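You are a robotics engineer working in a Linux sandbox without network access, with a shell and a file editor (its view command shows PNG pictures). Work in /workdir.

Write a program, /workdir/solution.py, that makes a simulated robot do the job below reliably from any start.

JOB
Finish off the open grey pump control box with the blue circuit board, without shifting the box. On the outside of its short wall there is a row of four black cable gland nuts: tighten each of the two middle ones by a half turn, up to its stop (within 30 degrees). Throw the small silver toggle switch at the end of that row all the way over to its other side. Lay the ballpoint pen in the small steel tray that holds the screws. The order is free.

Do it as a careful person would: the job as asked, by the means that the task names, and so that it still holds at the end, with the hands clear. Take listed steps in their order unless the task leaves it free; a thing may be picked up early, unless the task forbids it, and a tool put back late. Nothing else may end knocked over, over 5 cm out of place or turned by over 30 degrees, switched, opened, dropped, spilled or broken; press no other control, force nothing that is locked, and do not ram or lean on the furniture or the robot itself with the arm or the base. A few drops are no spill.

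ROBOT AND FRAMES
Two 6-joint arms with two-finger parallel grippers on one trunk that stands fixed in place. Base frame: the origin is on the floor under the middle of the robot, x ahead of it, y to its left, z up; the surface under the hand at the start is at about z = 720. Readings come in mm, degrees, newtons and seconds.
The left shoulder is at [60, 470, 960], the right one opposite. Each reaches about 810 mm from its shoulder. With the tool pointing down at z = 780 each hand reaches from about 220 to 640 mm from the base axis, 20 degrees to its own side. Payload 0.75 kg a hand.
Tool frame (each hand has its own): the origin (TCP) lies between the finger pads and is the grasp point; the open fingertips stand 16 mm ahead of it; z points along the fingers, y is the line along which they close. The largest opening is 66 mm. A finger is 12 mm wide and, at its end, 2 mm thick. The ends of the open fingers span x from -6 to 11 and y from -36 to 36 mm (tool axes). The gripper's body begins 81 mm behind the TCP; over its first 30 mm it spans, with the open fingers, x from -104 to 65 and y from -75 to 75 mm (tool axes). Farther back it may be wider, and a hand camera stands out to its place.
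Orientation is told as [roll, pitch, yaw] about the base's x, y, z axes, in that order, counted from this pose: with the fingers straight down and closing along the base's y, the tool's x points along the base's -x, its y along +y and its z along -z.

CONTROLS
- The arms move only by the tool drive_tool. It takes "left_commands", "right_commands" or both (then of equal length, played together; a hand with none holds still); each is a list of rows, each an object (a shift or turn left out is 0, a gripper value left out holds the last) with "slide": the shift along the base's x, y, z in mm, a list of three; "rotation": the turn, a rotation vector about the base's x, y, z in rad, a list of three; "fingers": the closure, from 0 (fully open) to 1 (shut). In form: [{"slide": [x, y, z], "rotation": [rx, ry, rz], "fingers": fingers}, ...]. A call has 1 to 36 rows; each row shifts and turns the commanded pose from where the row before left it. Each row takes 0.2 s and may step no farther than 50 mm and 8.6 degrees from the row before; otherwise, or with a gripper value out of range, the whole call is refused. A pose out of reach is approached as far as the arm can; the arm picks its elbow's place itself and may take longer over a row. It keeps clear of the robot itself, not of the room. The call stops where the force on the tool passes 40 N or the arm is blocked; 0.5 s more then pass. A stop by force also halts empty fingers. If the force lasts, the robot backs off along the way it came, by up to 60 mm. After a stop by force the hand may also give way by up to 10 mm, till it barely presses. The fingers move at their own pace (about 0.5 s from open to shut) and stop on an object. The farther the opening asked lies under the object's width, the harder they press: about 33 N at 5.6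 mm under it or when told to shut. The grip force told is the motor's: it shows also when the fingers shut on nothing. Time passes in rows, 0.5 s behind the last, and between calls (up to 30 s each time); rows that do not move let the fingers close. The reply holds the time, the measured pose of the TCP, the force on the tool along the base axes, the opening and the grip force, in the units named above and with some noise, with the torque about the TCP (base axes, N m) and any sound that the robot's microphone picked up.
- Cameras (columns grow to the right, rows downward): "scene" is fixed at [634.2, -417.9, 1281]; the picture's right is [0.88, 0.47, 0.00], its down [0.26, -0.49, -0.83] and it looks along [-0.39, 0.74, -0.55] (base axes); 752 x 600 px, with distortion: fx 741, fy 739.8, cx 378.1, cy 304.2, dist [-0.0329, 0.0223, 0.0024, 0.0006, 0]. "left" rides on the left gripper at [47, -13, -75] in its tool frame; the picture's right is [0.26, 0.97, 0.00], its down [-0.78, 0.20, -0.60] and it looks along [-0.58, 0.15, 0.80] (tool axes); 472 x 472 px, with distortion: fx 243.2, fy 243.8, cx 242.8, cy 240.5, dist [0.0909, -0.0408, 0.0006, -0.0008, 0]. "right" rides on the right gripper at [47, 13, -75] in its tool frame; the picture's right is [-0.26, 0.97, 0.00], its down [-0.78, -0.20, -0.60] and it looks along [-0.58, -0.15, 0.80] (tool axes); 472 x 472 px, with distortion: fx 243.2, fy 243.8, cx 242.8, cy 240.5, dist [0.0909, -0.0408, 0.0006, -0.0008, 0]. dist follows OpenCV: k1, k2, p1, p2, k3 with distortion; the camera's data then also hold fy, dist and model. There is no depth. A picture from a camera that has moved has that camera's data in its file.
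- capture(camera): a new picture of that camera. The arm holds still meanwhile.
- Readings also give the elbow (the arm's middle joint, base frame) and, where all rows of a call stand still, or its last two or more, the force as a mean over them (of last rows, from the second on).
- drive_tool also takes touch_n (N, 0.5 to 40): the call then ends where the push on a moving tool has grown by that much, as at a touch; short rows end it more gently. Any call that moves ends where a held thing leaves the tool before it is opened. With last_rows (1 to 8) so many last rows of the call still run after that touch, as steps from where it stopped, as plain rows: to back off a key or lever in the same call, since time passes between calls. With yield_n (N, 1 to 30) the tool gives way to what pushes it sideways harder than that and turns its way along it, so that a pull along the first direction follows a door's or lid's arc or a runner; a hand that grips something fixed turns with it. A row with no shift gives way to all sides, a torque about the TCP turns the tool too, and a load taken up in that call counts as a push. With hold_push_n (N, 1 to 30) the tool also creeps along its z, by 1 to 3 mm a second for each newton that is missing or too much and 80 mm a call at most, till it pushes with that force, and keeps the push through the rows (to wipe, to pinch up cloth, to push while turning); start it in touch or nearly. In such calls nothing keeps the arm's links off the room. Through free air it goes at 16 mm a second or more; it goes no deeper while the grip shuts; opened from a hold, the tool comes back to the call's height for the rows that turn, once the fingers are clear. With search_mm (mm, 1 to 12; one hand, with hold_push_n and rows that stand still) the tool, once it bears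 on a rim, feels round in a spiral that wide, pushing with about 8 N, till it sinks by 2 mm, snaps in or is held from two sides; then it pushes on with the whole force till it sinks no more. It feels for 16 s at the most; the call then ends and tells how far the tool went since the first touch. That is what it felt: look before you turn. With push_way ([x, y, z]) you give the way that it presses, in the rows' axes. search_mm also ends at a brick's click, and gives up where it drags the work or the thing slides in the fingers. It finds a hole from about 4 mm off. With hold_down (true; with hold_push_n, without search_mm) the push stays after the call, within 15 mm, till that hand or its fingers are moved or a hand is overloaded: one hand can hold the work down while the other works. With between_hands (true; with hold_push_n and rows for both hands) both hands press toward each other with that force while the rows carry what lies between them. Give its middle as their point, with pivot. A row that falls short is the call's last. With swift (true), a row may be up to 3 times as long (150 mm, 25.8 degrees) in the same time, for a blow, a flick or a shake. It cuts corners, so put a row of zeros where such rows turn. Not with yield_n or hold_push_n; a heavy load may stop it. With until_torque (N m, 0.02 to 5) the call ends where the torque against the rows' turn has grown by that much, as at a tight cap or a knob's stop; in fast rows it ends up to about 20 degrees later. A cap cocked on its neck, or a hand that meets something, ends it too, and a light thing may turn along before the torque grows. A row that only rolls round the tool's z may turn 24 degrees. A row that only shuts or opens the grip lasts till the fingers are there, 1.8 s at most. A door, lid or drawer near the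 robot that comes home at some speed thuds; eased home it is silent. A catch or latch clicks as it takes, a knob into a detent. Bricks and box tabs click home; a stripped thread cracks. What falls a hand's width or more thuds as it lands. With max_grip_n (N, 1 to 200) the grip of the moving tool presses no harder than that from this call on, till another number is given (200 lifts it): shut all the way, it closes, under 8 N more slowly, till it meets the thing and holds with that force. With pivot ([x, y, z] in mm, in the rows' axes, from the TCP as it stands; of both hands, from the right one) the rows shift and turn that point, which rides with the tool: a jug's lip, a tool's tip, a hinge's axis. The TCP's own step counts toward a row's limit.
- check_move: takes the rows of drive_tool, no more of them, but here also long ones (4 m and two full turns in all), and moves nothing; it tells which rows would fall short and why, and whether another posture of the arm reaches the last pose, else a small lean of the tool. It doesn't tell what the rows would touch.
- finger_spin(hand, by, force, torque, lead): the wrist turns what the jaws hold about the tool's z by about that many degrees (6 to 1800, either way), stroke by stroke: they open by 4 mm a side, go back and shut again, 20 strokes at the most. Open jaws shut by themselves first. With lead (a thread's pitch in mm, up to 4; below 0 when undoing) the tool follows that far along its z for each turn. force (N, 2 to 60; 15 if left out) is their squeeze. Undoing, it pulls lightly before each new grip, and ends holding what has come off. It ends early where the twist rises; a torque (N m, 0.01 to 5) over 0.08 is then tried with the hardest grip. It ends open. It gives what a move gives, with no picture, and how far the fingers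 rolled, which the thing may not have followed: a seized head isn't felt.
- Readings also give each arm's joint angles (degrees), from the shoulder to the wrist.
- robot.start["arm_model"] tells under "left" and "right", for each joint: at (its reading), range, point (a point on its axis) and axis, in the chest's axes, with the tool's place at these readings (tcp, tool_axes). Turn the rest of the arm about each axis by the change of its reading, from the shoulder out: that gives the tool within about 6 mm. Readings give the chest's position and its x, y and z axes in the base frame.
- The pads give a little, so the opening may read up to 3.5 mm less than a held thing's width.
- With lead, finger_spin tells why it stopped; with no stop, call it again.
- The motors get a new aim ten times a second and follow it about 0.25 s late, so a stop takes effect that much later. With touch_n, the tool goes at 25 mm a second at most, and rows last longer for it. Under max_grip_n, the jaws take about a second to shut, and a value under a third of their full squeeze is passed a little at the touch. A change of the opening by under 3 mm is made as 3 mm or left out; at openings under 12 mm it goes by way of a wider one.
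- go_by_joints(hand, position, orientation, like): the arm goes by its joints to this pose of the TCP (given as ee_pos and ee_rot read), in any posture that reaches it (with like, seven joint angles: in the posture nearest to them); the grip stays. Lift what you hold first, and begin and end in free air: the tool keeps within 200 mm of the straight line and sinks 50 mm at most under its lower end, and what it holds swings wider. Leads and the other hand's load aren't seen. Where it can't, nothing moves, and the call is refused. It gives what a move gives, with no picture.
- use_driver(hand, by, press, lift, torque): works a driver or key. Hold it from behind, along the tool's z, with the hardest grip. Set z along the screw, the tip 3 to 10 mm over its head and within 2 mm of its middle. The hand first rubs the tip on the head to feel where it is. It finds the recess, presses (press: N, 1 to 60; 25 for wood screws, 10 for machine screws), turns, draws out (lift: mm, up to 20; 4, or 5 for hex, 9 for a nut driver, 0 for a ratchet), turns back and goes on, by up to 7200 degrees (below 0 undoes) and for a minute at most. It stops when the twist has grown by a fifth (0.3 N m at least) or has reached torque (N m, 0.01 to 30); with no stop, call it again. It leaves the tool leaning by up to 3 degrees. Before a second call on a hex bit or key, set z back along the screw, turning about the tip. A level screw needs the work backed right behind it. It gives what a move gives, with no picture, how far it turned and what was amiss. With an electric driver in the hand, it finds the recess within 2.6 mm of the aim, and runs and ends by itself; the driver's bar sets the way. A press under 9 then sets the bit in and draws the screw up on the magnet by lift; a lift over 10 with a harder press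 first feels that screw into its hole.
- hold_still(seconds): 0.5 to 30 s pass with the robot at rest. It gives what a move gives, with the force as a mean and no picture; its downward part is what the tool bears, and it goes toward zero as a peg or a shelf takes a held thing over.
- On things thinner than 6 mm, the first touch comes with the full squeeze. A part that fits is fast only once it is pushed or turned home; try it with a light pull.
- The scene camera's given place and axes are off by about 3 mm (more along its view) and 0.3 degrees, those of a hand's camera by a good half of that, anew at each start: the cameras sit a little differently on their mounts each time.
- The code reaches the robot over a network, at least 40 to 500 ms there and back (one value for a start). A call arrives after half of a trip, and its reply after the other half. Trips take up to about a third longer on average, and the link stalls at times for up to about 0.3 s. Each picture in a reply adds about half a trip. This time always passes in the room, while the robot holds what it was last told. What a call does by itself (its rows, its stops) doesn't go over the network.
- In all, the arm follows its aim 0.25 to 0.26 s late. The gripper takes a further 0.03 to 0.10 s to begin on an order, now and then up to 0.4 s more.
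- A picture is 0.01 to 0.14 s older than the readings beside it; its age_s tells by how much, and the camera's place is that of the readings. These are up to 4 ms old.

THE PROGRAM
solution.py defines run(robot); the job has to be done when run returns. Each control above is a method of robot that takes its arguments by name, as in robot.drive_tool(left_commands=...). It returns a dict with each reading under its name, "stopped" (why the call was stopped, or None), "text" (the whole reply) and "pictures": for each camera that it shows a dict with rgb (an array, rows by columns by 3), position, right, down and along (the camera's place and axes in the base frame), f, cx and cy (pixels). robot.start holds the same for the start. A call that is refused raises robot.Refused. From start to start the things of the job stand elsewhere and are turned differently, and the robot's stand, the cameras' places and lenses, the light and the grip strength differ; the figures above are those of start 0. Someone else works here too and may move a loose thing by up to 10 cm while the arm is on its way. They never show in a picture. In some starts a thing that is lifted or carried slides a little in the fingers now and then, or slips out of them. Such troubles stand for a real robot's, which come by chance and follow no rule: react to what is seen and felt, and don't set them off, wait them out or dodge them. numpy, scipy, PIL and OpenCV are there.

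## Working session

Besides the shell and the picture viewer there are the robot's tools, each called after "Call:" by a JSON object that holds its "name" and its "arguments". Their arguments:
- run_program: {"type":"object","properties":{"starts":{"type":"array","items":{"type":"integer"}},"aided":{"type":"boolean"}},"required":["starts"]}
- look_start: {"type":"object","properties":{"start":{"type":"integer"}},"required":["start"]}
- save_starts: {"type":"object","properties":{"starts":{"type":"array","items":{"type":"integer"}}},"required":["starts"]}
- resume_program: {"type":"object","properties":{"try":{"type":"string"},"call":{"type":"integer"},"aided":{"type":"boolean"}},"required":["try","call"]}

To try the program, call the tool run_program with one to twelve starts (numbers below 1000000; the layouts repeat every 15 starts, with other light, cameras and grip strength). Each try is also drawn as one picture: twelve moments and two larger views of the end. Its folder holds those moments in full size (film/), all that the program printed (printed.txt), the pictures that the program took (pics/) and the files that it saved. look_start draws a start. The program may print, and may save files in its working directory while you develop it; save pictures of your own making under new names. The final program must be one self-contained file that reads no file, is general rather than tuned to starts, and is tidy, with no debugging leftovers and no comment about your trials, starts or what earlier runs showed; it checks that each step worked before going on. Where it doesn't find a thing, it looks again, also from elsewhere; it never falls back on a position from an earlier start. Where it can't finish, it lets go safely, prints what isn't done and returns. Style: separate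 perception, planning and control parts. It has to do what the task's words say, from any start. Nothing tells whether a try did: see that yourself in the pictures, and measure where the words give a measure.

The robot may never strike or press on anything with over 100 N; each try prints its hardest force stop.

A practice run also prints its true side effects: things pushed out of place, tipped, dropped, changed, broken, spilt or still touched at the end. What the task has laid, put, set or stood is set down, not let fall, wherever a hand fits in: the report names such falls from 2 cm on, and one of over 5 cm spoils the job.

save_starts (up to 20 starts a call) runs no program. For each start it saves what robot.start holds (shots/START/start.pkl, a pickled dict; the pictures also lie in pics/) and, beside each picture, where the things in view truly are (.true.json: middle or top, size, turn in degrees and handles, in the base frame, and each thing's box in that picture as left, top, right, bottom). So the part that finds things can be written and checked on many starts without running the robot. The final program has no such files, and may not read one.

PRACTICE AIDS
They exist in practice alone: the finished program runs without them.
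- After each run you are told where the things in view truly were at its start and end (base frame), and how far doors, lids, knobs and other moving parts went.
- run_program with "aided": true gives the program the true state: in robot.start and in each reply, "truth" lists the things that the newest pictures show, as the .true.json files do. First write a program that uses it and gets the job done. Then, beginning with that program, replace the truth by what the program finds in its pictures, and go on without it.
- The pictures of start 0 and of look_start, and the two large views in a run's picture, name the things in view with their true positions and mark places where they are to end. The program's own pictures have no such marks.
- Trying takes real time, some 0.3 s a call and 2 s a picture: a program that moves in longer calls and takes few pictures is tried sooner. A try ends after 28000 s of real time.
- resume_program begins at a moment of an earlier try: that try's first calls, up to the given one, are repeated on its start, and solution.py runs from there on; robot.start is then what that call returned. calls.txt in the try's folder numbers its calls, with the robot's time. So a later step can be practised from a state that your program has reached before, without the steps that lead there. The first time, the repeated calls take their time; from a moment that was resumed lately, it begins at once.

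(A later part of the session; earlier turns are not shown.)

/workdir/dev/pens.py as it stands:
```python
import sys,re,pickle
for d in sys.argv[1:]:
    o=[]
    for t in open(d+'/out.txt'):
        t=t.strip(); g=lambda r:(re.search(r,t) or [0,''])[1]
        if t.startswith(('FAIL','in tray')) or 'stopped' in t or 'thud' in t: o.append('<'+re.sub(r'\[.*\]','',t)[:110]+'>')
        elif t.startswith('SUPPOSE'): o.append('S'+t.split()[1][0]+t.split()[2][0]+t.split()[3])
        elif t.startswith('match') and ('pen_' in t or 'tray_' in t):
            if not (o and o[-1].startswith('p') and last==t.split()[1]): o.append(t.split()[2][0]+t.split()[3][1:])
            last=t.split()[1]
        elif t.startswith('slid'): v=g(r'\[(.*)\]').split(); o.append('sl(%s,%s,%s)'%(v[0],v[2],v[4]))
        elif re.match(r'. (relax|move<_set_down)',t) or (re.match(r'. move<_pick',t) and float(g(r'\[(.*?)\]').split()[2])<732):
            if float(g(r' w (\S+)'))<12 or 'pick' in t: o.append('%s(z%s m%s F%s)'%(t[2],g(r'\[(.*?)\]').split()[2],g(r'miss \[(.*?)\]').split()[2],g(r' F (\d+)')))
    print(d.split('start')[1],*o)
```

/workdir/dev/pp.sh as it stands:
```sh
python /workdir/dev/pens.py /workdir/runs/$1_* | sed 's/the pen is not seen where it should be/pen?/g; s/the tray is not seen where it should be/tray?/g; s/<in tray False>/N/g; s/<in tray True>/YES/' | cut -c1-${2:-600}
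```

Call:
{"name": "run_program", "arguments": {"starts": [73,103,118,133,111,148], "aided": true}}

```text
start 73: the program ran to its end; ended at 136 s after 48 calls; force stops 0; side effects: none; picture: runs/026_start73/film.png
truly, at the start (base frame, mm): ballpoint pen middle [227.0, -241.0, 724.0], turned -59.0 degrees; screw tray middle [361.0, 92.0, 728.0], turned 126.0 degrees; pump gland nut middle [542.0, -93.0, 767.0], turned to 0.0 degrees (shut 0.0, open 180.0); solar gland nut middle [552.0, -58.0, 767.0], turned to 0.0 degrees (shut 0.0, open 180.0); mode switch middle [556.0, -15.0, 784.0], turned to -25.0 degrees (shut -25.0, open 25.0); sensor gland nut middle [539.0, -124.0, 767.0], turned to 0.0 degrees (shut 0.0, open 180.0); minus array plug middle [501.0, -180.0, 729.0], turned 171.0 degrees; battery gland nut middle [559.0, -34.0, 767.0], turned to 0.0 degrees (shut 0.0, open 180.0); knurled cover screw middle [332.0, 75.0, 728.0], turned 175.0 degrees; TANK terminal screw middle [608.0, -141.0, 766.0], turned to 0.0 degrees (shut 0.0, open 360.0); COM2 terminal screw middle [610.0, -132.0, 766.0], turned to 0.0 degrees (shut 0.0, open 360.0); knurled cover screw middle [351.0, 89.0, 728.0], turned 175.0 degrees; COM1 terminal screw middle [612.0, -123.0, 766.0], turned to 0.0 degrees (shut 0.0, open 360.0); knurled cover screw middle [369.0, 102.0, 728.0], turned 175.0 degrees; WELL terminal screw middle [614.0, -113.0, 766.0], turned to 0.0 degrees (shut 0.0, open 360.0); W terminal screw middle [616.0, -98.0, 766.0], turned to 0.0 degrees (shut 0.0, open 360.0)
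truly, at the end (base frame, mm): ballpoint pen middle [387.0, 99.0, 736.0], turned -131.0 degrees; screw tray middle [361.0, 92.0, 728.0], turned 126.0 degrees; pump gland nut middle [542.0, -93.0, 767.0], turned to 0.0 degrees (shut 0.0, open 180.0); solar gland nut middle [552.0, -58.0, 767.0], turned to 0.0 degrees (shut 0.0, open 180.0); mode switch middle [556.0, -15.0, 784.0], turned to -25.0 degrees (shut -25.0, open 25.0); plus array plug middle [468.0, -421.0, 729.0], turned 0.0 degrees; P- fork lug middle [463.0, 525.0, 724.0], turned -5.0 degrees; W fork lug middle [498.0, 255.0, 724.0], turned -33.0 degrees; V fork lug middle [530.0, 255.0, 724.0], turned -27.0 degrees; black array lead middle [467.0, 182.0, 723.0]; minus array plug middle [501.0, -180.0, 729.0], turned 171.0 degrees; knurled cover screw middle [388.0, 116.0, 728.0], turned 175.0 degrees; U fork lug middle [562.0, 255.0, 724.0], turned -22.0 degrees
truly, parts that move: pump gland nut turns from 0 (shut) to 180 (open) degrees: 0 at the start, 0 to 0 on the way, 0 at the end; solar gland nut turns from 0 (shut) to 180 (open) degrees: 0 at the start, 0 to 0 on the way, 0 at the end; mode switch turns from -25 (shut) to 25 (open) degrees: -25 at the start, -25 to -25 on the way, -25 at the end; sensor gland nut turns from 0 (shut) to 180 (open) degrees: 0 at the start, 0 to 0 on the way, 0 at the end; battery gland nut turns from 0 (shut) to 180 (open) degrees: 0 at the start, 0 to 0 on the way, 0 at the end; TANK terminal screw turns from 0 (shut) to 360 (open) degrees: 0 at the start, 0 to 0 on the way, 0 at the end; COM2 terminal screw turns from 0 (shut) to 360 (open) degrees: 0 at the start, 0 to 0 on the way, 0 at the end; COM1 terminal screw turns from 0 (shut) to 360 (open) degrees: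 0 at the start, 0 to 0 on the way, 0 at the end

start 103: the program ran to its end; ended at 465 s after 124 calls; force stops 0; side effects: none; picture: runs/026_start103/film.png
truly, at the start (base frame, mm): ballpoint pen middle [227.0, -241.0, 724.0], turned -59.0 degrees; screw tray middle [361.0, 92.0, 728.0], turned 126.0 degrees; pump gland nut middle [542.0, -92.0, 767.0], turned to 0.0 degrees (shut 0.0, open 180.0); solar gland nut middle [552.0, -58.0, 767.0], turned to 0.0 degrees (shut 0.0, open 180.0); mode switch middle [556.0, -15.0, 784.0], turned to -25.0 degrees (shut -25.0, open 25.0); knurled cover screw middle [351.0, 89.0, 728.0], turned 175.0 degrees; knurled cover screw middle [332.0, 75.0, 728.0], turned 175.0 degrees; knurled cover screw middle [369.0, 102.0, 728.0], turned 175.0 degrees; knurled cover screw middle [388.0, 116.0, 728.0], turned 175.0 degrees; minus array plug middle [501.0, -180.0, 729.0], turned 171.0 degrees; sensor gland nut middle [539.0, -124.0, 767.0], turned to 0.0 degrees (shut 0.0, open 180.0); plus array plug middle [469.0, -421.0, 729.0], turned 0.0 degrees; black array lead middle [467.0, 182.0, 723.0]; speed knob middle [642.0, -161.0, 773.0], turned to 0.0 degrees (shut 0.0, open 270.0); battery gland nut middle [559.0, -34.0, 767.0], turned to 0.0 degrees (shut 0.0, open 180.0); timer knob middle [674.0, -167.0, 773.0], turned to 0.0 degrees (shut 0.0, open 270.0)
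truly, at the end (base frame, mm): ballpoint pen middle [227.0, -241.0, 724.0], turned -59.0 degrees; screw tray middle [361.0, 92.0, 728.0], turned 126.0 degrees; pump gland nut middle [542.0, -92.0, 767.0], turned to 0.0 degrees (shut 0.0, open 180.0); solar gland nut middle [552.0, -58.0, 767.0], turned to 0.0 degrees (shut 0.0, open 180.0); mode switch middle [556.0, -15.0, 784.0], turned to -25.0 degrees (shut -25.0, open 25.0); plus array plug middle [469.0, -421.0, 729.0], turned 0.0 degrees; W fork lug middle [498.0, 255.0, 724.0], turned -33.0 degrees; P+ fork lug middle [525.0, -555.0, 724.0], turned 114.0 degrees; V fork lug middle [530.0, 255.0, 724.0], turned -27.0 degrees; black array lead middle [467.0, 182.0, 723.0]; knurled cover screw middle [388.0, 116.0, 728.0], turned 175.0 degrees; U fork lug middle [562.0, 255.0, 724.0], turned -22.0 degrees; minus array plug middle [501.0, -180.0, 729.0], turned 171.0 degrees
truly, parts that move: pump gland nut turns from 0 (shut) to 180 (open) degrees: 0 at the start, 0 to 0 on the way, 0 at the end; solar gland nut turns from 0 (shut) to 180 (open) degrees: 0 at the start, 0 to 0 on the way, 0 at the end; mode switch turns from -25 (shut) to 25 (open) degrees: -25 at the start, -25 to -25 on the way, -25 at the end; sensor gland nut turns from 0 (shut) to 180 (open) degrees: 0 at the start, 0 to 0 on the way, 0 at the end; speed knob turns from 0 (shut) to 270 (open) degrees: 0 at the start, 0 to 0 on the way, 0 at the end; battery gland nut turns from 0 (shut) to 180 (open) degrees: 0 at the start, 0 to 0 on the way, 0 at the end; timer knob turns from 0 (shut) to 270 (open) degrees: 0 at the start, 0 to 0 on the way, 0 at the end
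Not done: lay the pen in the tray: the pen is not seen where it should be.

start 118: the program ran to its end; ended at 320 s after 120 calls; force stops 0; side effects: none; picture: runs/026_start118/film.png
truly, at the start (base frame, mm): ballpoint pen middle [227.0, -241.0, 724.0], turned -59.0 degrees; screw tray middle [361.0, 92.0, 728.0], turned 126.0 degrees; pump gland nut middle [542.0, -92.0, 767.0], turned to 0.0 degrees (shut 0.0, open 180.0); solar gland nut middle [552.0, -58.0, 767.0], turned to 0.0 degrees (shut 0.0, open 180.0); mode switch middle [556.0, -15.0, 784.0], turned to -25.0 degrees (shut -25.0, open 25.0); knurled cover screw middle [351.0, 89.0, 728.0], turned 175.0 degrees; knurled cover screw middle [369.0, 102.0, 728.0], turned 175.0 degrees; knurled cover screw middle [332.0, 75.0, 728.0], turned 175.0 degrees; minus array plug middle [501.0, -180.0, 729.0], turned 171.0 degrees; knurled cover screw middle [388.0, 116.0, 728.0], turned 175.0 degrees; sensor gland nut middle [539.0, -124.0, 767.0], turned to 0.0 degrees (shut 0.0, open 180.0); plus array plug middle [469.0, -421.0, 729.0], turned 0.0 degrees; black array lead middle [467.0, 182.0, 723.0]; speed knob middle [642.0, -161.0, 773.0], turned to 0.0 degrees (shut 0.0, open 270.0); battery gland nut middle [559.0, -34.0, 767.0], turned to 0.0 degrees (shut 0.0, open 180.0); W fork lug middle [498.0, 255.0, 724.0], turned -33.0 degrees
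truly, at the end (base frame, mm): ballpoint pen middle [387.0, 96.0, 737.0], turned -131.0 degrees; screw tray middle [361.0, 92.0, 728.0], turned 126.0 degrees; pump gland nut middle [542.0, -92.0, 767.0], turned to 0.0 degrees (shut 0.0, open 180.0); solar gland nut middle [552.0, -58.0, 767.0], turned to 0.0 degrees (shut 0.0, open 180.0); mode switch middle [556.0, -15.0, 784.0], turned to -25.0 degrees (shut -25.0, open 25.0); plus array plug middle [469.0, -421.0, 729.0], turned 0.0 degrees; W fork lug middle [498.0, 255.0, 724.0], turned -33.0 degrees; P+ fork lug middle [525.0, -555.0, 724.0], turned 114.0 degrees; V fork lug middle [530.0, 255.0, 724.0], turned -27.0 degrees; black array lead middle [467.0, 182.0, 723.0]; knurled cover screw middle [388.0, 116.0, 728.0], turned 175.0 degrees; minus array plug middle [501.0, -180.0, 729.0], turned 171.0 degrees
truly, parts that move: pump gland nut turns from 0 (shut) to 180 (open) degrees: 0 at the start, 0 to 0 on the way, 0 at the end; solar gland nut turns from 0 (shut) to 180 (open) degrees: 0 at the start, 0 to 0 on the way, 0 at the end; mode switch turns from -25 (shut) to 25 (open) degrees: -25 at the start, -25 to -25 on the way, -25 at the end; sensor gland nut turns from 0 (shut) to 180 (open) degrees: 0 at the start, 0 to 0 on the way, 0 at the end; speed knob turns from 0 (shut) to 270 (open) degrees: 0 at the start, 0 to 0 on the way, 0 at the end; battery gland nut turns from 0 (shut) to 180 (open) degrees: 0 at the start, 0 to 0 on the way, 0 at the end; B- terminal screw turns from 0 (shut) to 360 (open) degrees: 0 at the start, 0 to 0 on the way, 0 at the end; V terminal screw turns from 0 (shut) to 360 (open) degrees: 0 at the start, 0 to 0 on the way, 0 at the end

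start 133: the program ran to its end; ended at 128 s after 46 calls; force stops 0; side effects: none; picture: runs/026_start133/film.png
truly, at the start (base frame, mm): ballpoint pen middle [227.0, -241.0, 724.0], turned -59.0 degrees; screw tray middle [361.0, 92.0, 728.0], turned 126.0 degrees; pump gland nut middle [542.0, -93.0, 767.0], turned to 0.0 degrees (shut 0.0, open 180.0); solar gland nut middle [552.0, -58.0, 767.0], turned to 0.0 degrees (shut 0.0, open 180.0); mode switch middle [556.0, -15.0, 784.0], turned to -25.0 degrees (shut -25.0, open 25.0); knurled cover screw middle [388.0, 116.0, 728.0], turned 175.0 degrees; knurled cover screw middle [369.0, 102.0, 728.0], turned 175.0 degrees; knurled cover screw middle [351.0, 89.0, 728.0], turned 175.0 degrees; knurled cover screw middle [332.0, 75.0, 728.0], turned 175.0 degrees; black array lead middle [467.0, 182.0, 723.0]; W fork lug middle [498.0, 255.0, 724.0], turned -33.0 degrees; V fork lug middle [530.0, 255.0, 724.0], turned -27.0 degrees; sensor gland nut middle [539.0, -124.0, 767.0], turned to 0.0 degrees (shut 0.0, open 180.0); U fork lug middle [562.0, 255.0, 724.0], turned -22.0 degrees; battery gland nut middle [559.0, -34.0, 767.0], turned to 0.0 degrees (shut 0.0, open 180.0); minus array plug middle [501.0, -180.0, 729.0], turned 171.0 degrees
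truly, at the end (base frame, mm): ballpoint pen middle [387.0, 99.0, 736.0], turned -131.0 degrees; screw tray middle [361.0, 92.0, 728.0], turned 126.0 degrees; pump gland nut middle [542.0, -93.0, 767.0], turned to 0.0 degrees (shut 0.0, open 180.0); solar gland nut middle [552.0, -58.0, 767.0], turned to 0.0 degrees (shut 0.0, open 180.0); mode switch middle [556.0, -15.0, 784.0], turned to -25.0 degrees (shut -25.0, open 25.0); plus array plug middle [468.0, -421.0, 729.0], turned 0.0 degrees; P- fork lug middle [463.0, 525.0, 724.0], turned -5.0 degrees; W fork lug middle [498.0, 255.0, 724.0], turned -33.0 degrees; V fork lug middle [530.0, 255.0, 724.0], turned -27.0 degrees; black array lead middle [467.0, 182.0, 723.0]; minus array plug middle [501.0, -180.0, 729.0], turned 171.0 degrees; knurled cover screw middle [388.0, 116.0, 728.0], turned 175.0 degrees; U fork lug middle [562.0, 255.0, 724.0], turned -22.0 degrees
truly, parts that move: pump gland nut turns from 0 (shut) to 180 (open) degrees: 0 at the start, 0 to 0 on the way, 0 at the end; solar gland nut turns from 0 (shut) to 180 (open) degrees: 0 at the start, 0 to 0 on the way, 0 at the end; mode switch turns from -25 (shut) to 25 (open) degrees: -25 at the start, -25 to -25 on the way, -25 at the end; sensor gland nut turns from 0 (shut) to 180 (open) degrees: 0 at the start, 0 to 0 on the way, 0 at the end; battery gland nut turns from 0 (shut) to 180 (open) degrees: 0 at the start, 0 to 0 on the way, 0 at the end; COM2 terminal screw turns from 0 (shut) to 360 (open) degrees: 0 at the start, 0 to 0 on the way, 0 at the end; speed knob turns from 0 (shut) to 270 (open) degrees: 0 at the start, 0 to 0 on the way, 0 at the end; timer knob turns from 0 (shut) to 270 (open) degrees: 0 at the start,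 0 to 0 on the way, 0 at the end

start 111: the program ran to its end; ended at 110 s after 45 calls; force stops 0; side effects: none; picture: runs/026_start111/film.png
truly, at the start (base frame, mm): ballpoint pen middle [223.0, -68.0, 724.0], turned 53.0 degrees; screw tray middle [345.0, 100.0, 728.0], turned -178.0 degrees; pump gland nut middle [530.0, -166.0, 767.0], turned to 0.0 degrees (shut 0.0, open 180.0); solar gland nut middle [561.0, -148.0, 767.0], turned to 0.0 degrees (shut 0.0, open 180.0); mode switch middle [595.0, -121.0, 784.0], turned to -25.0 degrees (shut -25.0, open 25.0); knurled cover screw middle [341.0, 113.0, 728.0], turned -130.0 degrees; knurled cover screw middle [340.0, 136.0, 728.0], turned -130.0 degrees; knurled cover screw middle [342.0, 90.0, 728.0], turned -130.0 degrees; knurled cover screw middle [343.0, 67.0, 728.0], turned -130.0 degrees; sensor gland nut middle [506.0, -186.0, 767.0], turned to 0.0 degrees (shut 0.0, open 180.0); TANK terminal screw middle [542.0, -247.0, 766.0], turned to 0.0 degrees (shut 0.0, open 360.0); speed knob middle [552.0, -285.0, 773.0], turned to 0.0 degrees (shut 0.0, open 270.0); COM2 terminal screw middle [550.0, -242.0, 766.0], turned to 0.0 degrees (shut 0.0, open 360.0); minus array plug middle [440.0, -199.0, 729.0], turned 126.0 degrees; COM1 terminal screw middle [558.0, -237.0, 766.0], turned to 0.0 degrees (shut 0.0, open 360.0); WELL terminal screw middle [566.0, -231.0, 766.0], turned to 0.0 degrees (shut 0.0, open 360.0)
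truly, at the end (base frame, mm): ballpoint pen middle [357.0, 117.0, 735.0], turned 107.0 degrees; screw tray middle [345.0, 100.0, 728.0], turned -178.0 degrees; pump gland nut middle [530.0, -166.0, 767.0], turned to 0.0 degrees (shut 0.0, open 180.0); solar gland nut middle [561.0, -148.0, 767.0], turned to 0.0 degrees (shut 0.0, open 180.0); mode switch middle [595.0, -121.0, 784.0], turned to -25.0 degrees (shut -25.0, open 25.0); plus array plug middle [246.0, -346.0, 729.0], turned -45.0 degrees; fuse carrier middle [334.0, -653.0, 799.0], turned -135.0 degrees; P+ fork lug middle [191.0, -481.0, 724.0], turned 69.0 degrees; terminal screwdriver middle [219.0, -554.0, 732.0], turned -43.0 degrees; isolator switch middle [238.0, -702.0, 794.0], turned to 0.0 degrees (shut 0.0, open 90.0); control box cover middle [504.0, -464.0, 731.0], turned -146.0 degrees; speed knob middle [552.0, -285.0, 773.0], turned to 0.0 degrees (shut 0.0, open 270.0); timer knob middle [570.0, -312.0, 773.0], turned to 0.0 degrees (shut 0.0, open 270.0); minus array plug middle [440.0, -199.0, 729.0], turned 126.0 degrees; TANK terminal screw middle [542.0, -247.0, 766.0], turned to 0.0 degrees (shut 0.0, open 360.0); COM2 terminal screw middle [550.0, -242.0, 766.0], turned to 0.0 degrees (shut 0.0, open 360.0)
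truly, parts that move: pump gland nut turns from 0 (shut) to 180 (open) degrees: 0 at the start, 0 to 0 on the way, 0 at the end; solar gland nut turns from 0 (shut) to 180 (open) degrees: 0 at the start, 0 to 0 on the way, 0 at the end; mode switch turns from -25 (shut) to 25 (open) degrees: -25 at the start, -25 to -25 on the way, -25 at the end; sensor gland nut turns from 0 (shut) to 180 (open) degrees: 0 at the start, 0 to 0 on the way, 0 at the end; TANK terminal screw turns from 0 (shut) to 360 (open) degrees: 0 at the start, 0 to 0 on the way, 0 at the end; speed knob turns from 0 (shut) to 270 (open) degrees: 0 at the start, 0 to 0 on the way, 0 at the end; COM2 terminal screw turns from 0 (shut) to 360 (open) degrees: 0 at the start, 0 to 0 on the way, 0 at the end; COM1 terminal screw turns from 0 (shut) to 360 (open) degrees: 0 at the start, 0 to 0 on the way, 0 at the end

start 148: the program ran to its end; ended at 140 s after 46 calls; force stops 0; side effects: none; picture: runs/026_start148/film.png
truly, at the start (base frame, mm): ballpoint pen middle [227.0, -241.0, 724.0], turned -59.0 degrees; screw tray middle [361.0, 92.0, 728.0], turned 126.0 degrees; pump gland nut middle [542.0, -92.0, 767.0], turned to 0.0 degrees (shut 0.0, open 180.0); solar gland nut middle [552.0, -58.0, 767.0], turned to 0.0 degrees (shut 0.0, open 180.0); mode switch middle [556.0, -15.0, 784.0], turned to -25.0 degrees (shut -25.0, open 25.0); knurled cover screw middle [388.0, 116.0, 728.0], turned 175.0 degrees; knurled cover screw middle [369.0, 102.0, 728.0], turned 175.0 degrees; knurled cover screw middle [351.0, 89.0, 728.0], turned 175.0 degrees; knurled cover screw middle [332.0, 75.0, 728.0], turned 175.0 degrees; black array lead middle [467.0, 182.0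, 723.0]; battery gland nut middle [559.0, -34.0, 767.0], turned to 0.0 degrees (shut 0.0, open 180.0); W fork lug middle [498.0, 255.0, 724.0], turned -33.0 degrees; V fork lug middle [530.0, 255.0, 724.0], turned -27.0 degrees; U fork lug middle [562.0, 255.0, 724.0], turned -22.0 degrees; sensor gland nut middle [539.0, -124.0, 767.0], turned to 0.0 degrees (shut 0.0, open 180.0); minus array plug middle [501.0, -180.0, 729.0], turned 171.0 degrees
truly, at the end (base frame, mm): ballpoint pen middle [387.0, 100.0, 737.0], turned -130.0 degrees; screw tray middle [361.0, 92.0, 728.0], turned 126.0 degrees; pump gland nut middle [542.0, -92.0, 767.0], turned to 0.0 degrees (shut 0.0, open 180.0); solar gland nut middle [552.0, -58.0, 767.0], turned to 0.0 degrees (shut 0.0, open 180.0); mode switch middle [556.0, -15.0, 784.0], turned to -25.0 degrees (shut -25.0, open 25.0); plus array plug middle [469.0, -421.0, 729.0], turned 0.0 degrees; W fork lug middle [498.0, 255.0, 724.0], turned -33.0 degrees; P+ fork lug middle [525.0, -555.0, 724.0], turned 114.0 degrees; V fork lug middle [530.0, 255.0, 724.0], turned -27.0 degrees; black array lead middle [467.0, 182.0, 723.0]; knurled cover screw middle [388.0, 116.0, 728.0], turned 175.0 degrees; U fork lug middle [562.0, 255.0, 724.0], turned -22.0 degrees; minus array plug middle [501.0, -180.0, 729.0], turned 171.0 degrees
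truly, parts that move: pump gland nut turns from 0 (shut) to 180 (open) degrees: 0 at the start, 0 to 0 on the way, 0 at the end; solar gland nut turns from 0 (shut) to 180 (open) degrees: 0 at the start, 0 to 0 on the way, 0 at the end; mode switch turns from -25 (shut) to 25 (open) degrees: -25 at the start, -25 to -25 on the way, -25 at the end; battery gland nut turns from 0 (shut) to 180 (open) degrees: 0 at the start, 0 to 0 on the way, 0 at the end; sensor gland nut turns from 0 (shut) to 180 (open) degrees: 0 at the start, 0 to 0 on the way, 0 at the end; speed knob turns from 0 (shut) to 270 (open) degrees: 0 at the start, 0 to 0 on the way, 0 at the end; timer knob turns from 0 (shut) to 270 (open) degrees: 0 at the start, 0 to 0 on the way, 0 at the end
```

```bash
cd /workdir; bash dev/pp.sh 026; grep -h "grip<_pick" runs/026*/out.txt | grep -o " w [0-9.]*" | tr '\n' ' '
```

```text
103 Sbs0.51 Sts0.63 t.9 Spr1.05 p.47 t.63 p.37 p.46 p.59 <FAIL pen?> t.95 p.59 t.6 p.74 p.53 <FAIL pen?> t.92 p.59 t.65 p.63 p.67 p.53 <FAIL pen?> t.92 p.59 t.68 p.63 p.69 p.55 <FAIL pen?> t.93 p.58 t.69 p.63 p.69 p.54 <FAIL pen?> t.93 p.59 t.7 p.63 p.69 p.55 <FAIL pen?>
111 Sbs0.55 Sts0.64 Sps1.32 t.93 p.78 t.9 p.69 p.58 p.55 m(z727.9 m5.2 F6) r(z728. m0.2 F10) m(z727.1 m4.5 F13) r(z727.5 m0.4 F1) t.86 p.65 sl(4.4,-0.4,-3.7) t.86 p.77 sl(-3.5,-0.6,-4.3) t.89 m(z740.5 m4.2 F1) r(z740.4 m-0.1 F2) t.86 t.87 p.81 YES
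118 Sbs0.57 Sts0.69 Sps1.2 t.96 p.39 p.39 p.39 <FAIL pen?> Sps1.22 p.4 p.53 t.82 p.4 p.42 p.53 <FAIL pen?> t.95 p.39 p.45 p.38 <FAIL pen?> Sps1.23 p.4 p.43 t.84 p.52 p.53 p.5 <FAIL pen?> t.96 p.4 p.4 p.4 <FAIL pen?> Sps1.22 p.38 p.37 p.38 <FAIL pen?> Spr1.19 p.61 t.85 p.54 p.58 p.51 m(z730.2 m6.8 F21) r(z730.6 m0.5 F1) m(z728.4 m5. F19) r(z728.8 m0.4 F2) t.74 p.84 sl(-3.3,0.,-2.2) t.8 p.82 sl(-0.3,-0.5,0.1) t.8 m(z737.6 m2.3 F4) r(z738. m0.4 F1) t.92 t.92 p.6 YES
133 Sbs0.53 Sts0.62 Sps1.43 t.87 p.62 t.84 p.78 p.66 p.65 m(z728.7 m5.4 F20) r(z729. m0.2 F2) m(z727. m3.7 F10) r(z727.3 m0.3 F5) t.69 p.79 sl(-1.9,1.,-4.) t.75 p.83 sl(0.2,0.5,-0.3) t.76 m(z737.8 m4.5 F7) r(z737.3 m-0.5 F4) t.84 t.84 p.6 YES
148 Sbs0.55 Sts0.66 Sps1.23 t.92 p.58 t.83 p.56 p.56 p.64 m(z728.8 m5.5 F12) r(z729. m0.2 F1) m(z726.9 m3.6 F9) r(z727.2 m0.2 F2) t.81 p.82 sl(0.7,0.1,-2.8) t.71 p.84 sl(-0.2,-0.2,-0.2) t.74 m(z740.4 m4.7 F12) r(z740.2 m-0.2 F6) t.89 t.9 p.55 YES
73 Sbs0.51 Sts0.66 Sps1.25 t.9 p.6 t.89 p.71 p.65 p.66 m(z728.9 m5.5 F17) r(z729.1 m0.2 F4) m(z727.1 m3.8 F10) r(z727.5 m0.4 F4) t.87 p.73 sl(-0.7,1.6,-3.5) t.76 p.78 sl(-0.,0.,0.9) t.77 m(z737.6 m4. F3) r(z737.9 m0.3 F3) t.88 t.88 p.44 YES
 w 14.1  w 8.4  w 13.9  w 8.7  w 13.8  w 10.5  w 14.0  w 8.0  w 13.4  w 10.2 
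```

```bash
cd /workdir; ls; ls runs | tail -20; wc -l src/*.py; cat src/d_things.py
```

```text
all.pkl
build.sh
dev
gw.pkl
lib.py
pics
runs
shots
solution.py
src
src_bak1
start0
t1.py
t10.py
t11.py
t12.py
t13.py
t14.py
t15.py
t16.py
t17.py
t18.py
t19.py
t2.py
t20.py
t21.py
t3.py
t4.py
t5.py
t6.py
t7.py
t8.py
t9.py
tr.py
v
024_start50
024_start58
025_start100
025_start101
025_start102
025_start103
025_start104
025_start105
025_start106
025_start107
025_start108
025_start109
025_start110
025_start73
026_start103
026_start111
026_start118
026_start133
026_start148
026_start73
  218 src/a_geometry.py
  209 src/b_edges.py
  146 src/c_models.py
  183 src/d_things.py
  141 src/e_estimate.py
  203 src/f_planning.py
  108 src/g_penplan.py
  262 src/h_control.py
  329 src/j_job.py
 1799 total


# ======================================================================================
# Perception: things on the bench
# ======================================================================================

def rim_outline(_picture=None, _camera=None):
    """The bright rim of the box round its gland end, with the bosses in the corners."""
    edges = []
    for side, y in zip((-1, 1), RIM_Y):
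        boss = np.array([RIM_X[0] + BOSS_RADIUS, y - side * BOSS_RADIUS, RIM_Z])
        facing = side * 135
        edges += [arc(boss, BOSS_RADIUS - 0.5, facing - 45, facing + 45, 8),
                  arc(boss, BOSS_RADIUS - 1, facing + 125, facing + 235, 12),
                  arc(boss, BOSS_HOLE_RADIUS, 360, 30, 12)]
        for inset, sense in ((0, -side), (RIM_WIDTH, side)):
            ends = [[x, y - side * inset, RIM_Z] for x in (boss[0] + BOSS_RADIUS, 110)]
            edges.append(straight_edge(*ends[::sense], 18))
    for inset, sense in ((0, -1), (RIM_WIDTH, 1)):
        ends = [[RIM_X[0] + inset, y, RIM_Z] for y in np.add(RIM_Y, [2 * BOSS_RADIUS, -2 * BOSS_RADIUS])]
        edges.append(straight_edge(*ends[::sense], 30))
    return joined(edges)


def tray_outline(_picture=None, _camera=None):
    """The rim of the tray, which is colder in colour than the wood round it."""
    corners = [arc(np.r_[(TRAY_HALF_SIZE - TRAY_CORNER_RADIUS) * signs, 0], TRAY_CORNER_RADIUS,
                   90 - 90 * k, -90 * k, 9)
               for k, signs in enumerate(((1, 1), (1, -1), (-1, -1), (-1, 1)))]
    return joined(corners + [straight_edge(one.points[-1], other.points[0], 24)
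                             for one, other in zip(corners, corners[1:] + corners[:1])])


def pen_surface(camera, along, across):
    """Points on the side of the pen that faces the camera, or beside the pen."""
    along, across = (part[..., None] for part in np.broadcast_arrays(along, across))
    towards = unit(camera[:3, 3] * [0, 1, 1])
    bulge = np.sqrt(np.maximum(np.interp(along, *PEN_PROFILE.T) ** 2 - across ** 2, 0))
    return along * X_AXIS + across * np.cross(towards, X_AXIS) + bulge * towards


def pen_outline(_picture=None, camera=shift(500 * Z_AXIS)):
    """The pen's flanks, which are dark up to the barrel, and the ends of its ring and sleeve."""
    def edge(points, signed):
        return Outline(points, unit(np.gradient(points, axis=0)), np.broadcast_to(signed, len(points)))

    along = np.r_[-65:-55:2, -51:-22:1.5, -18:58:4, 63, 67]
    edges = [edge(pen_surface(camera, along, side * np.interp(along, *PEN_PROFILE.T))[::side],
                  along[::side] < PEN_SLEEVE[1]) for side in (-1, 1)]
    edges += [edge(pen_surface(camera, x, np.linspace(3, -3, count)[::sense]), True)
              for x, sense, count in ((PEN_RING[0], 1, 6), (PEN_RING[1], -1, 6), (PEN_SLEEVE[1], 1, 10))]
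    return joined(edges + [edge(pen_surface(camera, PEN_HALF_LENGTH, np.linspace(-1, 1, 3)), False)])


def sleeve_contrast(picture, camera):
    """By how much the pen's sleeve is darker than the least bright of the four things round it."""
    def levels(along, across):
        points = pen_surface(camera, np.array(along, float)[:, None], np.array(across, float))
        return np.log(10 + picture.brightness(picture.project(camera, points))).mean(1)

    core, length = np.linspace(-2.5, 2.5, 6), np.arange(PEN_SLEEVE[0] + 4, PEN_SLEEVE[1] - 3)
    sleeve = levels(length, core)
    ring = levels(np.arange(-2, 2.1, 0.5) + np.mean(PEN_RING), core).max()
    cone = levels(PEN_RING[0] - np.arange(2, 5), core).min()
    barrel = levels(PEN_SLEEVE[1] + np.arange(3, 14), core).mean()
    sides = [np.median(levels(length, side * np.arange(6, 9)) - sleeve) for side in (-1, 1)]
    return min(ring - sleeve[:6].mean(), 2 * (ring - cone), barrel - sleeve[-8:].mean(),
               np.mean(sides) + min(sides))


def pen_likeness(picture, camera, x, y, yaw):
    """How much a grey streak looks like the pen: ends on the wood, a black grip, a light barrel.

    Gives the place near by at which the score is highest.
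    """
    along, across = np.meshgrid(np.arange(-110.0, 111), np.arange(-19.0, 20))
    body = np.clip(np.interp(along, *PEN_PROFILE.T, -9, -9) + 1.5 - np.abs(across), 0, 2)
    shading = body * np.where(along < PEN_SLEEVE[1], 1, np.abs(across) / 8 - 0.3)

    def correlation(patch, template):
        relief = np.median(patch[np.abs(across[:, 0]) > 8], axis=0) - patch
        return cv2.matchTemplate(relief, template[3:-3, 20:-20].astype(np.float32), cv2.TM_CCOEFF_NORMED)

    pose = shift([x, y, HEIGHTS["pen"]]) @ turn(Z_AXIS * yaw)
    pixels = picture.project(camera, apply(pose, np.stack([along, across, 0 * along], axis=-1)))
    patch = np.log(12 + cv2.remap(picture.rgb, pixels.astype(np.float32), None, cv2.INTER_LINEAR))
    warmth, light = patch[..., 0] - patch[..., 2], patch.mean(2)
    _, score, _, (column, row) = cv2.minMaxLoc(correlation(warmth, body) + correlation(light, shading))
    axis = np.s_[row + 14:row + 19, column:column + 181]
    step = np.median(light[axis].max(0)[75:135]) - np.median(light[axis].max(0)[38:66])
    blueness = max(0, -0.05 - np.median(warmth[axis][:, 30:150]))
    score = (score * np.clip(0.5 + step, 0, 1) - 3 * blueness) * picture.shows(pixels[axis]).mean()
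    return Place(score, *apply(pose, [column - 20, row - 3, 0])[:2], yaw)


def heads_side(picture, camera):
    """1 if the screws' heads lie towards the tray's x, else -1: the side whose pattern repeats."""
    strengths = []
    for side in (-1, 1):
        y, across, x = np.meshgrid(SCREW_ROWS, np.arange(-10.0, 11), side * np.arange(16.0, 23), indexing="ij")
        points = np.stack([x, y + across, 0 * x - 8], axis=-1)
        levels = np.log(10 + picture.brightness(picture.project(camera, points))).mean(2)
        strengths.append(np.median(levels - levels.mean(1, keepdims=True), axis=0).std())
    return 1 if strengths[1] > strengths[0] else -1


def box_places(picture, camera):
    """Rims, ranked by how well they fit and by whether the glands stand beside them."""
    places, spread = [], np.diag(np.square([5, 5, 5, 1.5, 1.5, 2]))
    for score, x, y, yaw in search_bench(picture, camera, rim_outline(), HEIGHTS["box"], np.arange(-90, 91, 2.5), 6):
        guess = inverse(shift([x, y, HEIGHTS["box"]]) @ turn(Z_AXIS * yaw)) @ camera
        rim = fit_outline(picture, rim_outline, GLAND_ROW, guess, spread, guess, (4, 3, 2, 2))
        glands = fit_outline(picture, gland_outline, GLAND_ROW, rim.camera, spread / 25, rim.camera, (2, 2))
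        places.append(Place((score + rim.support + 2 * glands.support) / 4, x, y, yaw))
    return sorted(places, reverse=True)


def tray_places(picture, camera):
    return search_bench(picture.by_warmth(), camera, tray_outline(), HEIGHTS["tray"], range(0, 180, 4), 2)


def pen_places(picture, camera):
    streaks = search_bench(picture.by_warmth(), camera, pen_outline(), HEIGHTS["pen"], range(0, 180, 3), 90)
    return sorted((max(pen_likeness(picture, camera, x, y, yaw + flip) for flip in (0, 180))
                   for _, x, y, yaw in streaks), reverse=True)[:2]


def is_box(_picture, match):
    """Close up, where the hand shades and hides the glands, a weaker match will do."""
    distance = np.linalg.norm(match.camera[:3, 3] - GLAND_ROW)
    return match.support > np.interp(distance, [110, 200], [0.28, 0.42])


def is_tray(picture, match):
    """A weak match counts unless the picture shows the tray clearly somewhere else."""
    if not 0.35 < match.support < 0.7:
        return match.support >= 0.7
    middle = BENCH_GRID.mean((0, 1))
    place = tray_places(picture, shift([*middle, HEIGHTS["tray"]]) @ match.camera)[0]
    return place.score < MODELS["tray"].clear_score or np.linalg.norm(middle - place[1:3]) < 15


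def pen_evidence(picture, match):
    return match.support + sleeve_contrast(picture, match.camera)


def is_pen(picture, match):
    """From far enough off for all of the pen to show, its colours have to fit as well as its edges."""
    near = np.linalg.norm(match.camera[:3, 3]) < 160
    return (match.support > 0.4 and pen_evidence(picture, match) > 0.48
            and (near or pen_likeness(picture, shift(HEIGHTS["pen"] * Z_AXIS) @ match.camera, 0, 0, 0).score > 0.5))


def well_inside(pen):
    """Whether a pen, given in the tray's frame, has its middle well inside the rim."""
    return np.all(np.abs(pen[:2, 3]) < TRAY_HALF_SIZE - 12)


def pen_in_tray(picture, camera):
    """Whether a picture of the tray from above shows the pen in it, laid or fallen."""
    middle = BENCH_GRID.mean((0, 1))
    dark_end, spread = subset(pen_outline(), pen_outline().signed), np.diag(np.square([9, 7, 4, 0.5, 6, 6]))
    streaks = search_bench(picture, shift([*middle, 0]) @ camera, dark_end, 0, range(0, 360, 5), 15)
    guesses = [turn(Z_AXIS * flip) @ rest for flip in (0, 180) for rest in pen_rests()]
    guesses += [shift([x - middle[0], y - middle[1], 0]) @ turn(Z_AXIS * yaw) for _, x, y, yaw in streaks]
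    matches = (best_match(picture, pen_outline, ORIGIN, inverse(guess) @ camera, spread)
               for guess in guesses if well_inside(guess))
    return any(well_inside(camera @ inverse(match.camera)) and pen_evidence(picture, match) > 0.7 for match in matches)


def seen_grip(picture, mount, grip):
    """The tool in the frame of the pen that it holds, which may have slid from the given grip."""
    match = best_match(picture, pen_outline, ORIGIN, grip @ mount, np.diag(np.square([6, 0.7, 2, 0.3, 5, 1])))
    return match.camera @ inverse(mount) if pen_evidence(picture, match) > 0.6 else grip


# How a thing is found: its likeliest places in an overview and the score that leaves little
# doubt; its outline, the point that matters most, the grey in which its edges show best, and
# the test of a close match.
Model = namedtuple("Model", "places clear_score outline centre prepare convinces")
MODELS = {"box": Model(box_places, 0.41, box_outline, GLAND_ROW, lambda picture: picture, is_box),
          "tray": Model(tray_places, 0.48, tray_outline, ORIGIN, lambda picture: picture.by_warmth(), is_tray),
          "pen": Model(pen_places, 1.1, pen_outline, ORIGIN, lambda picture: picture, is_pen)}
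```

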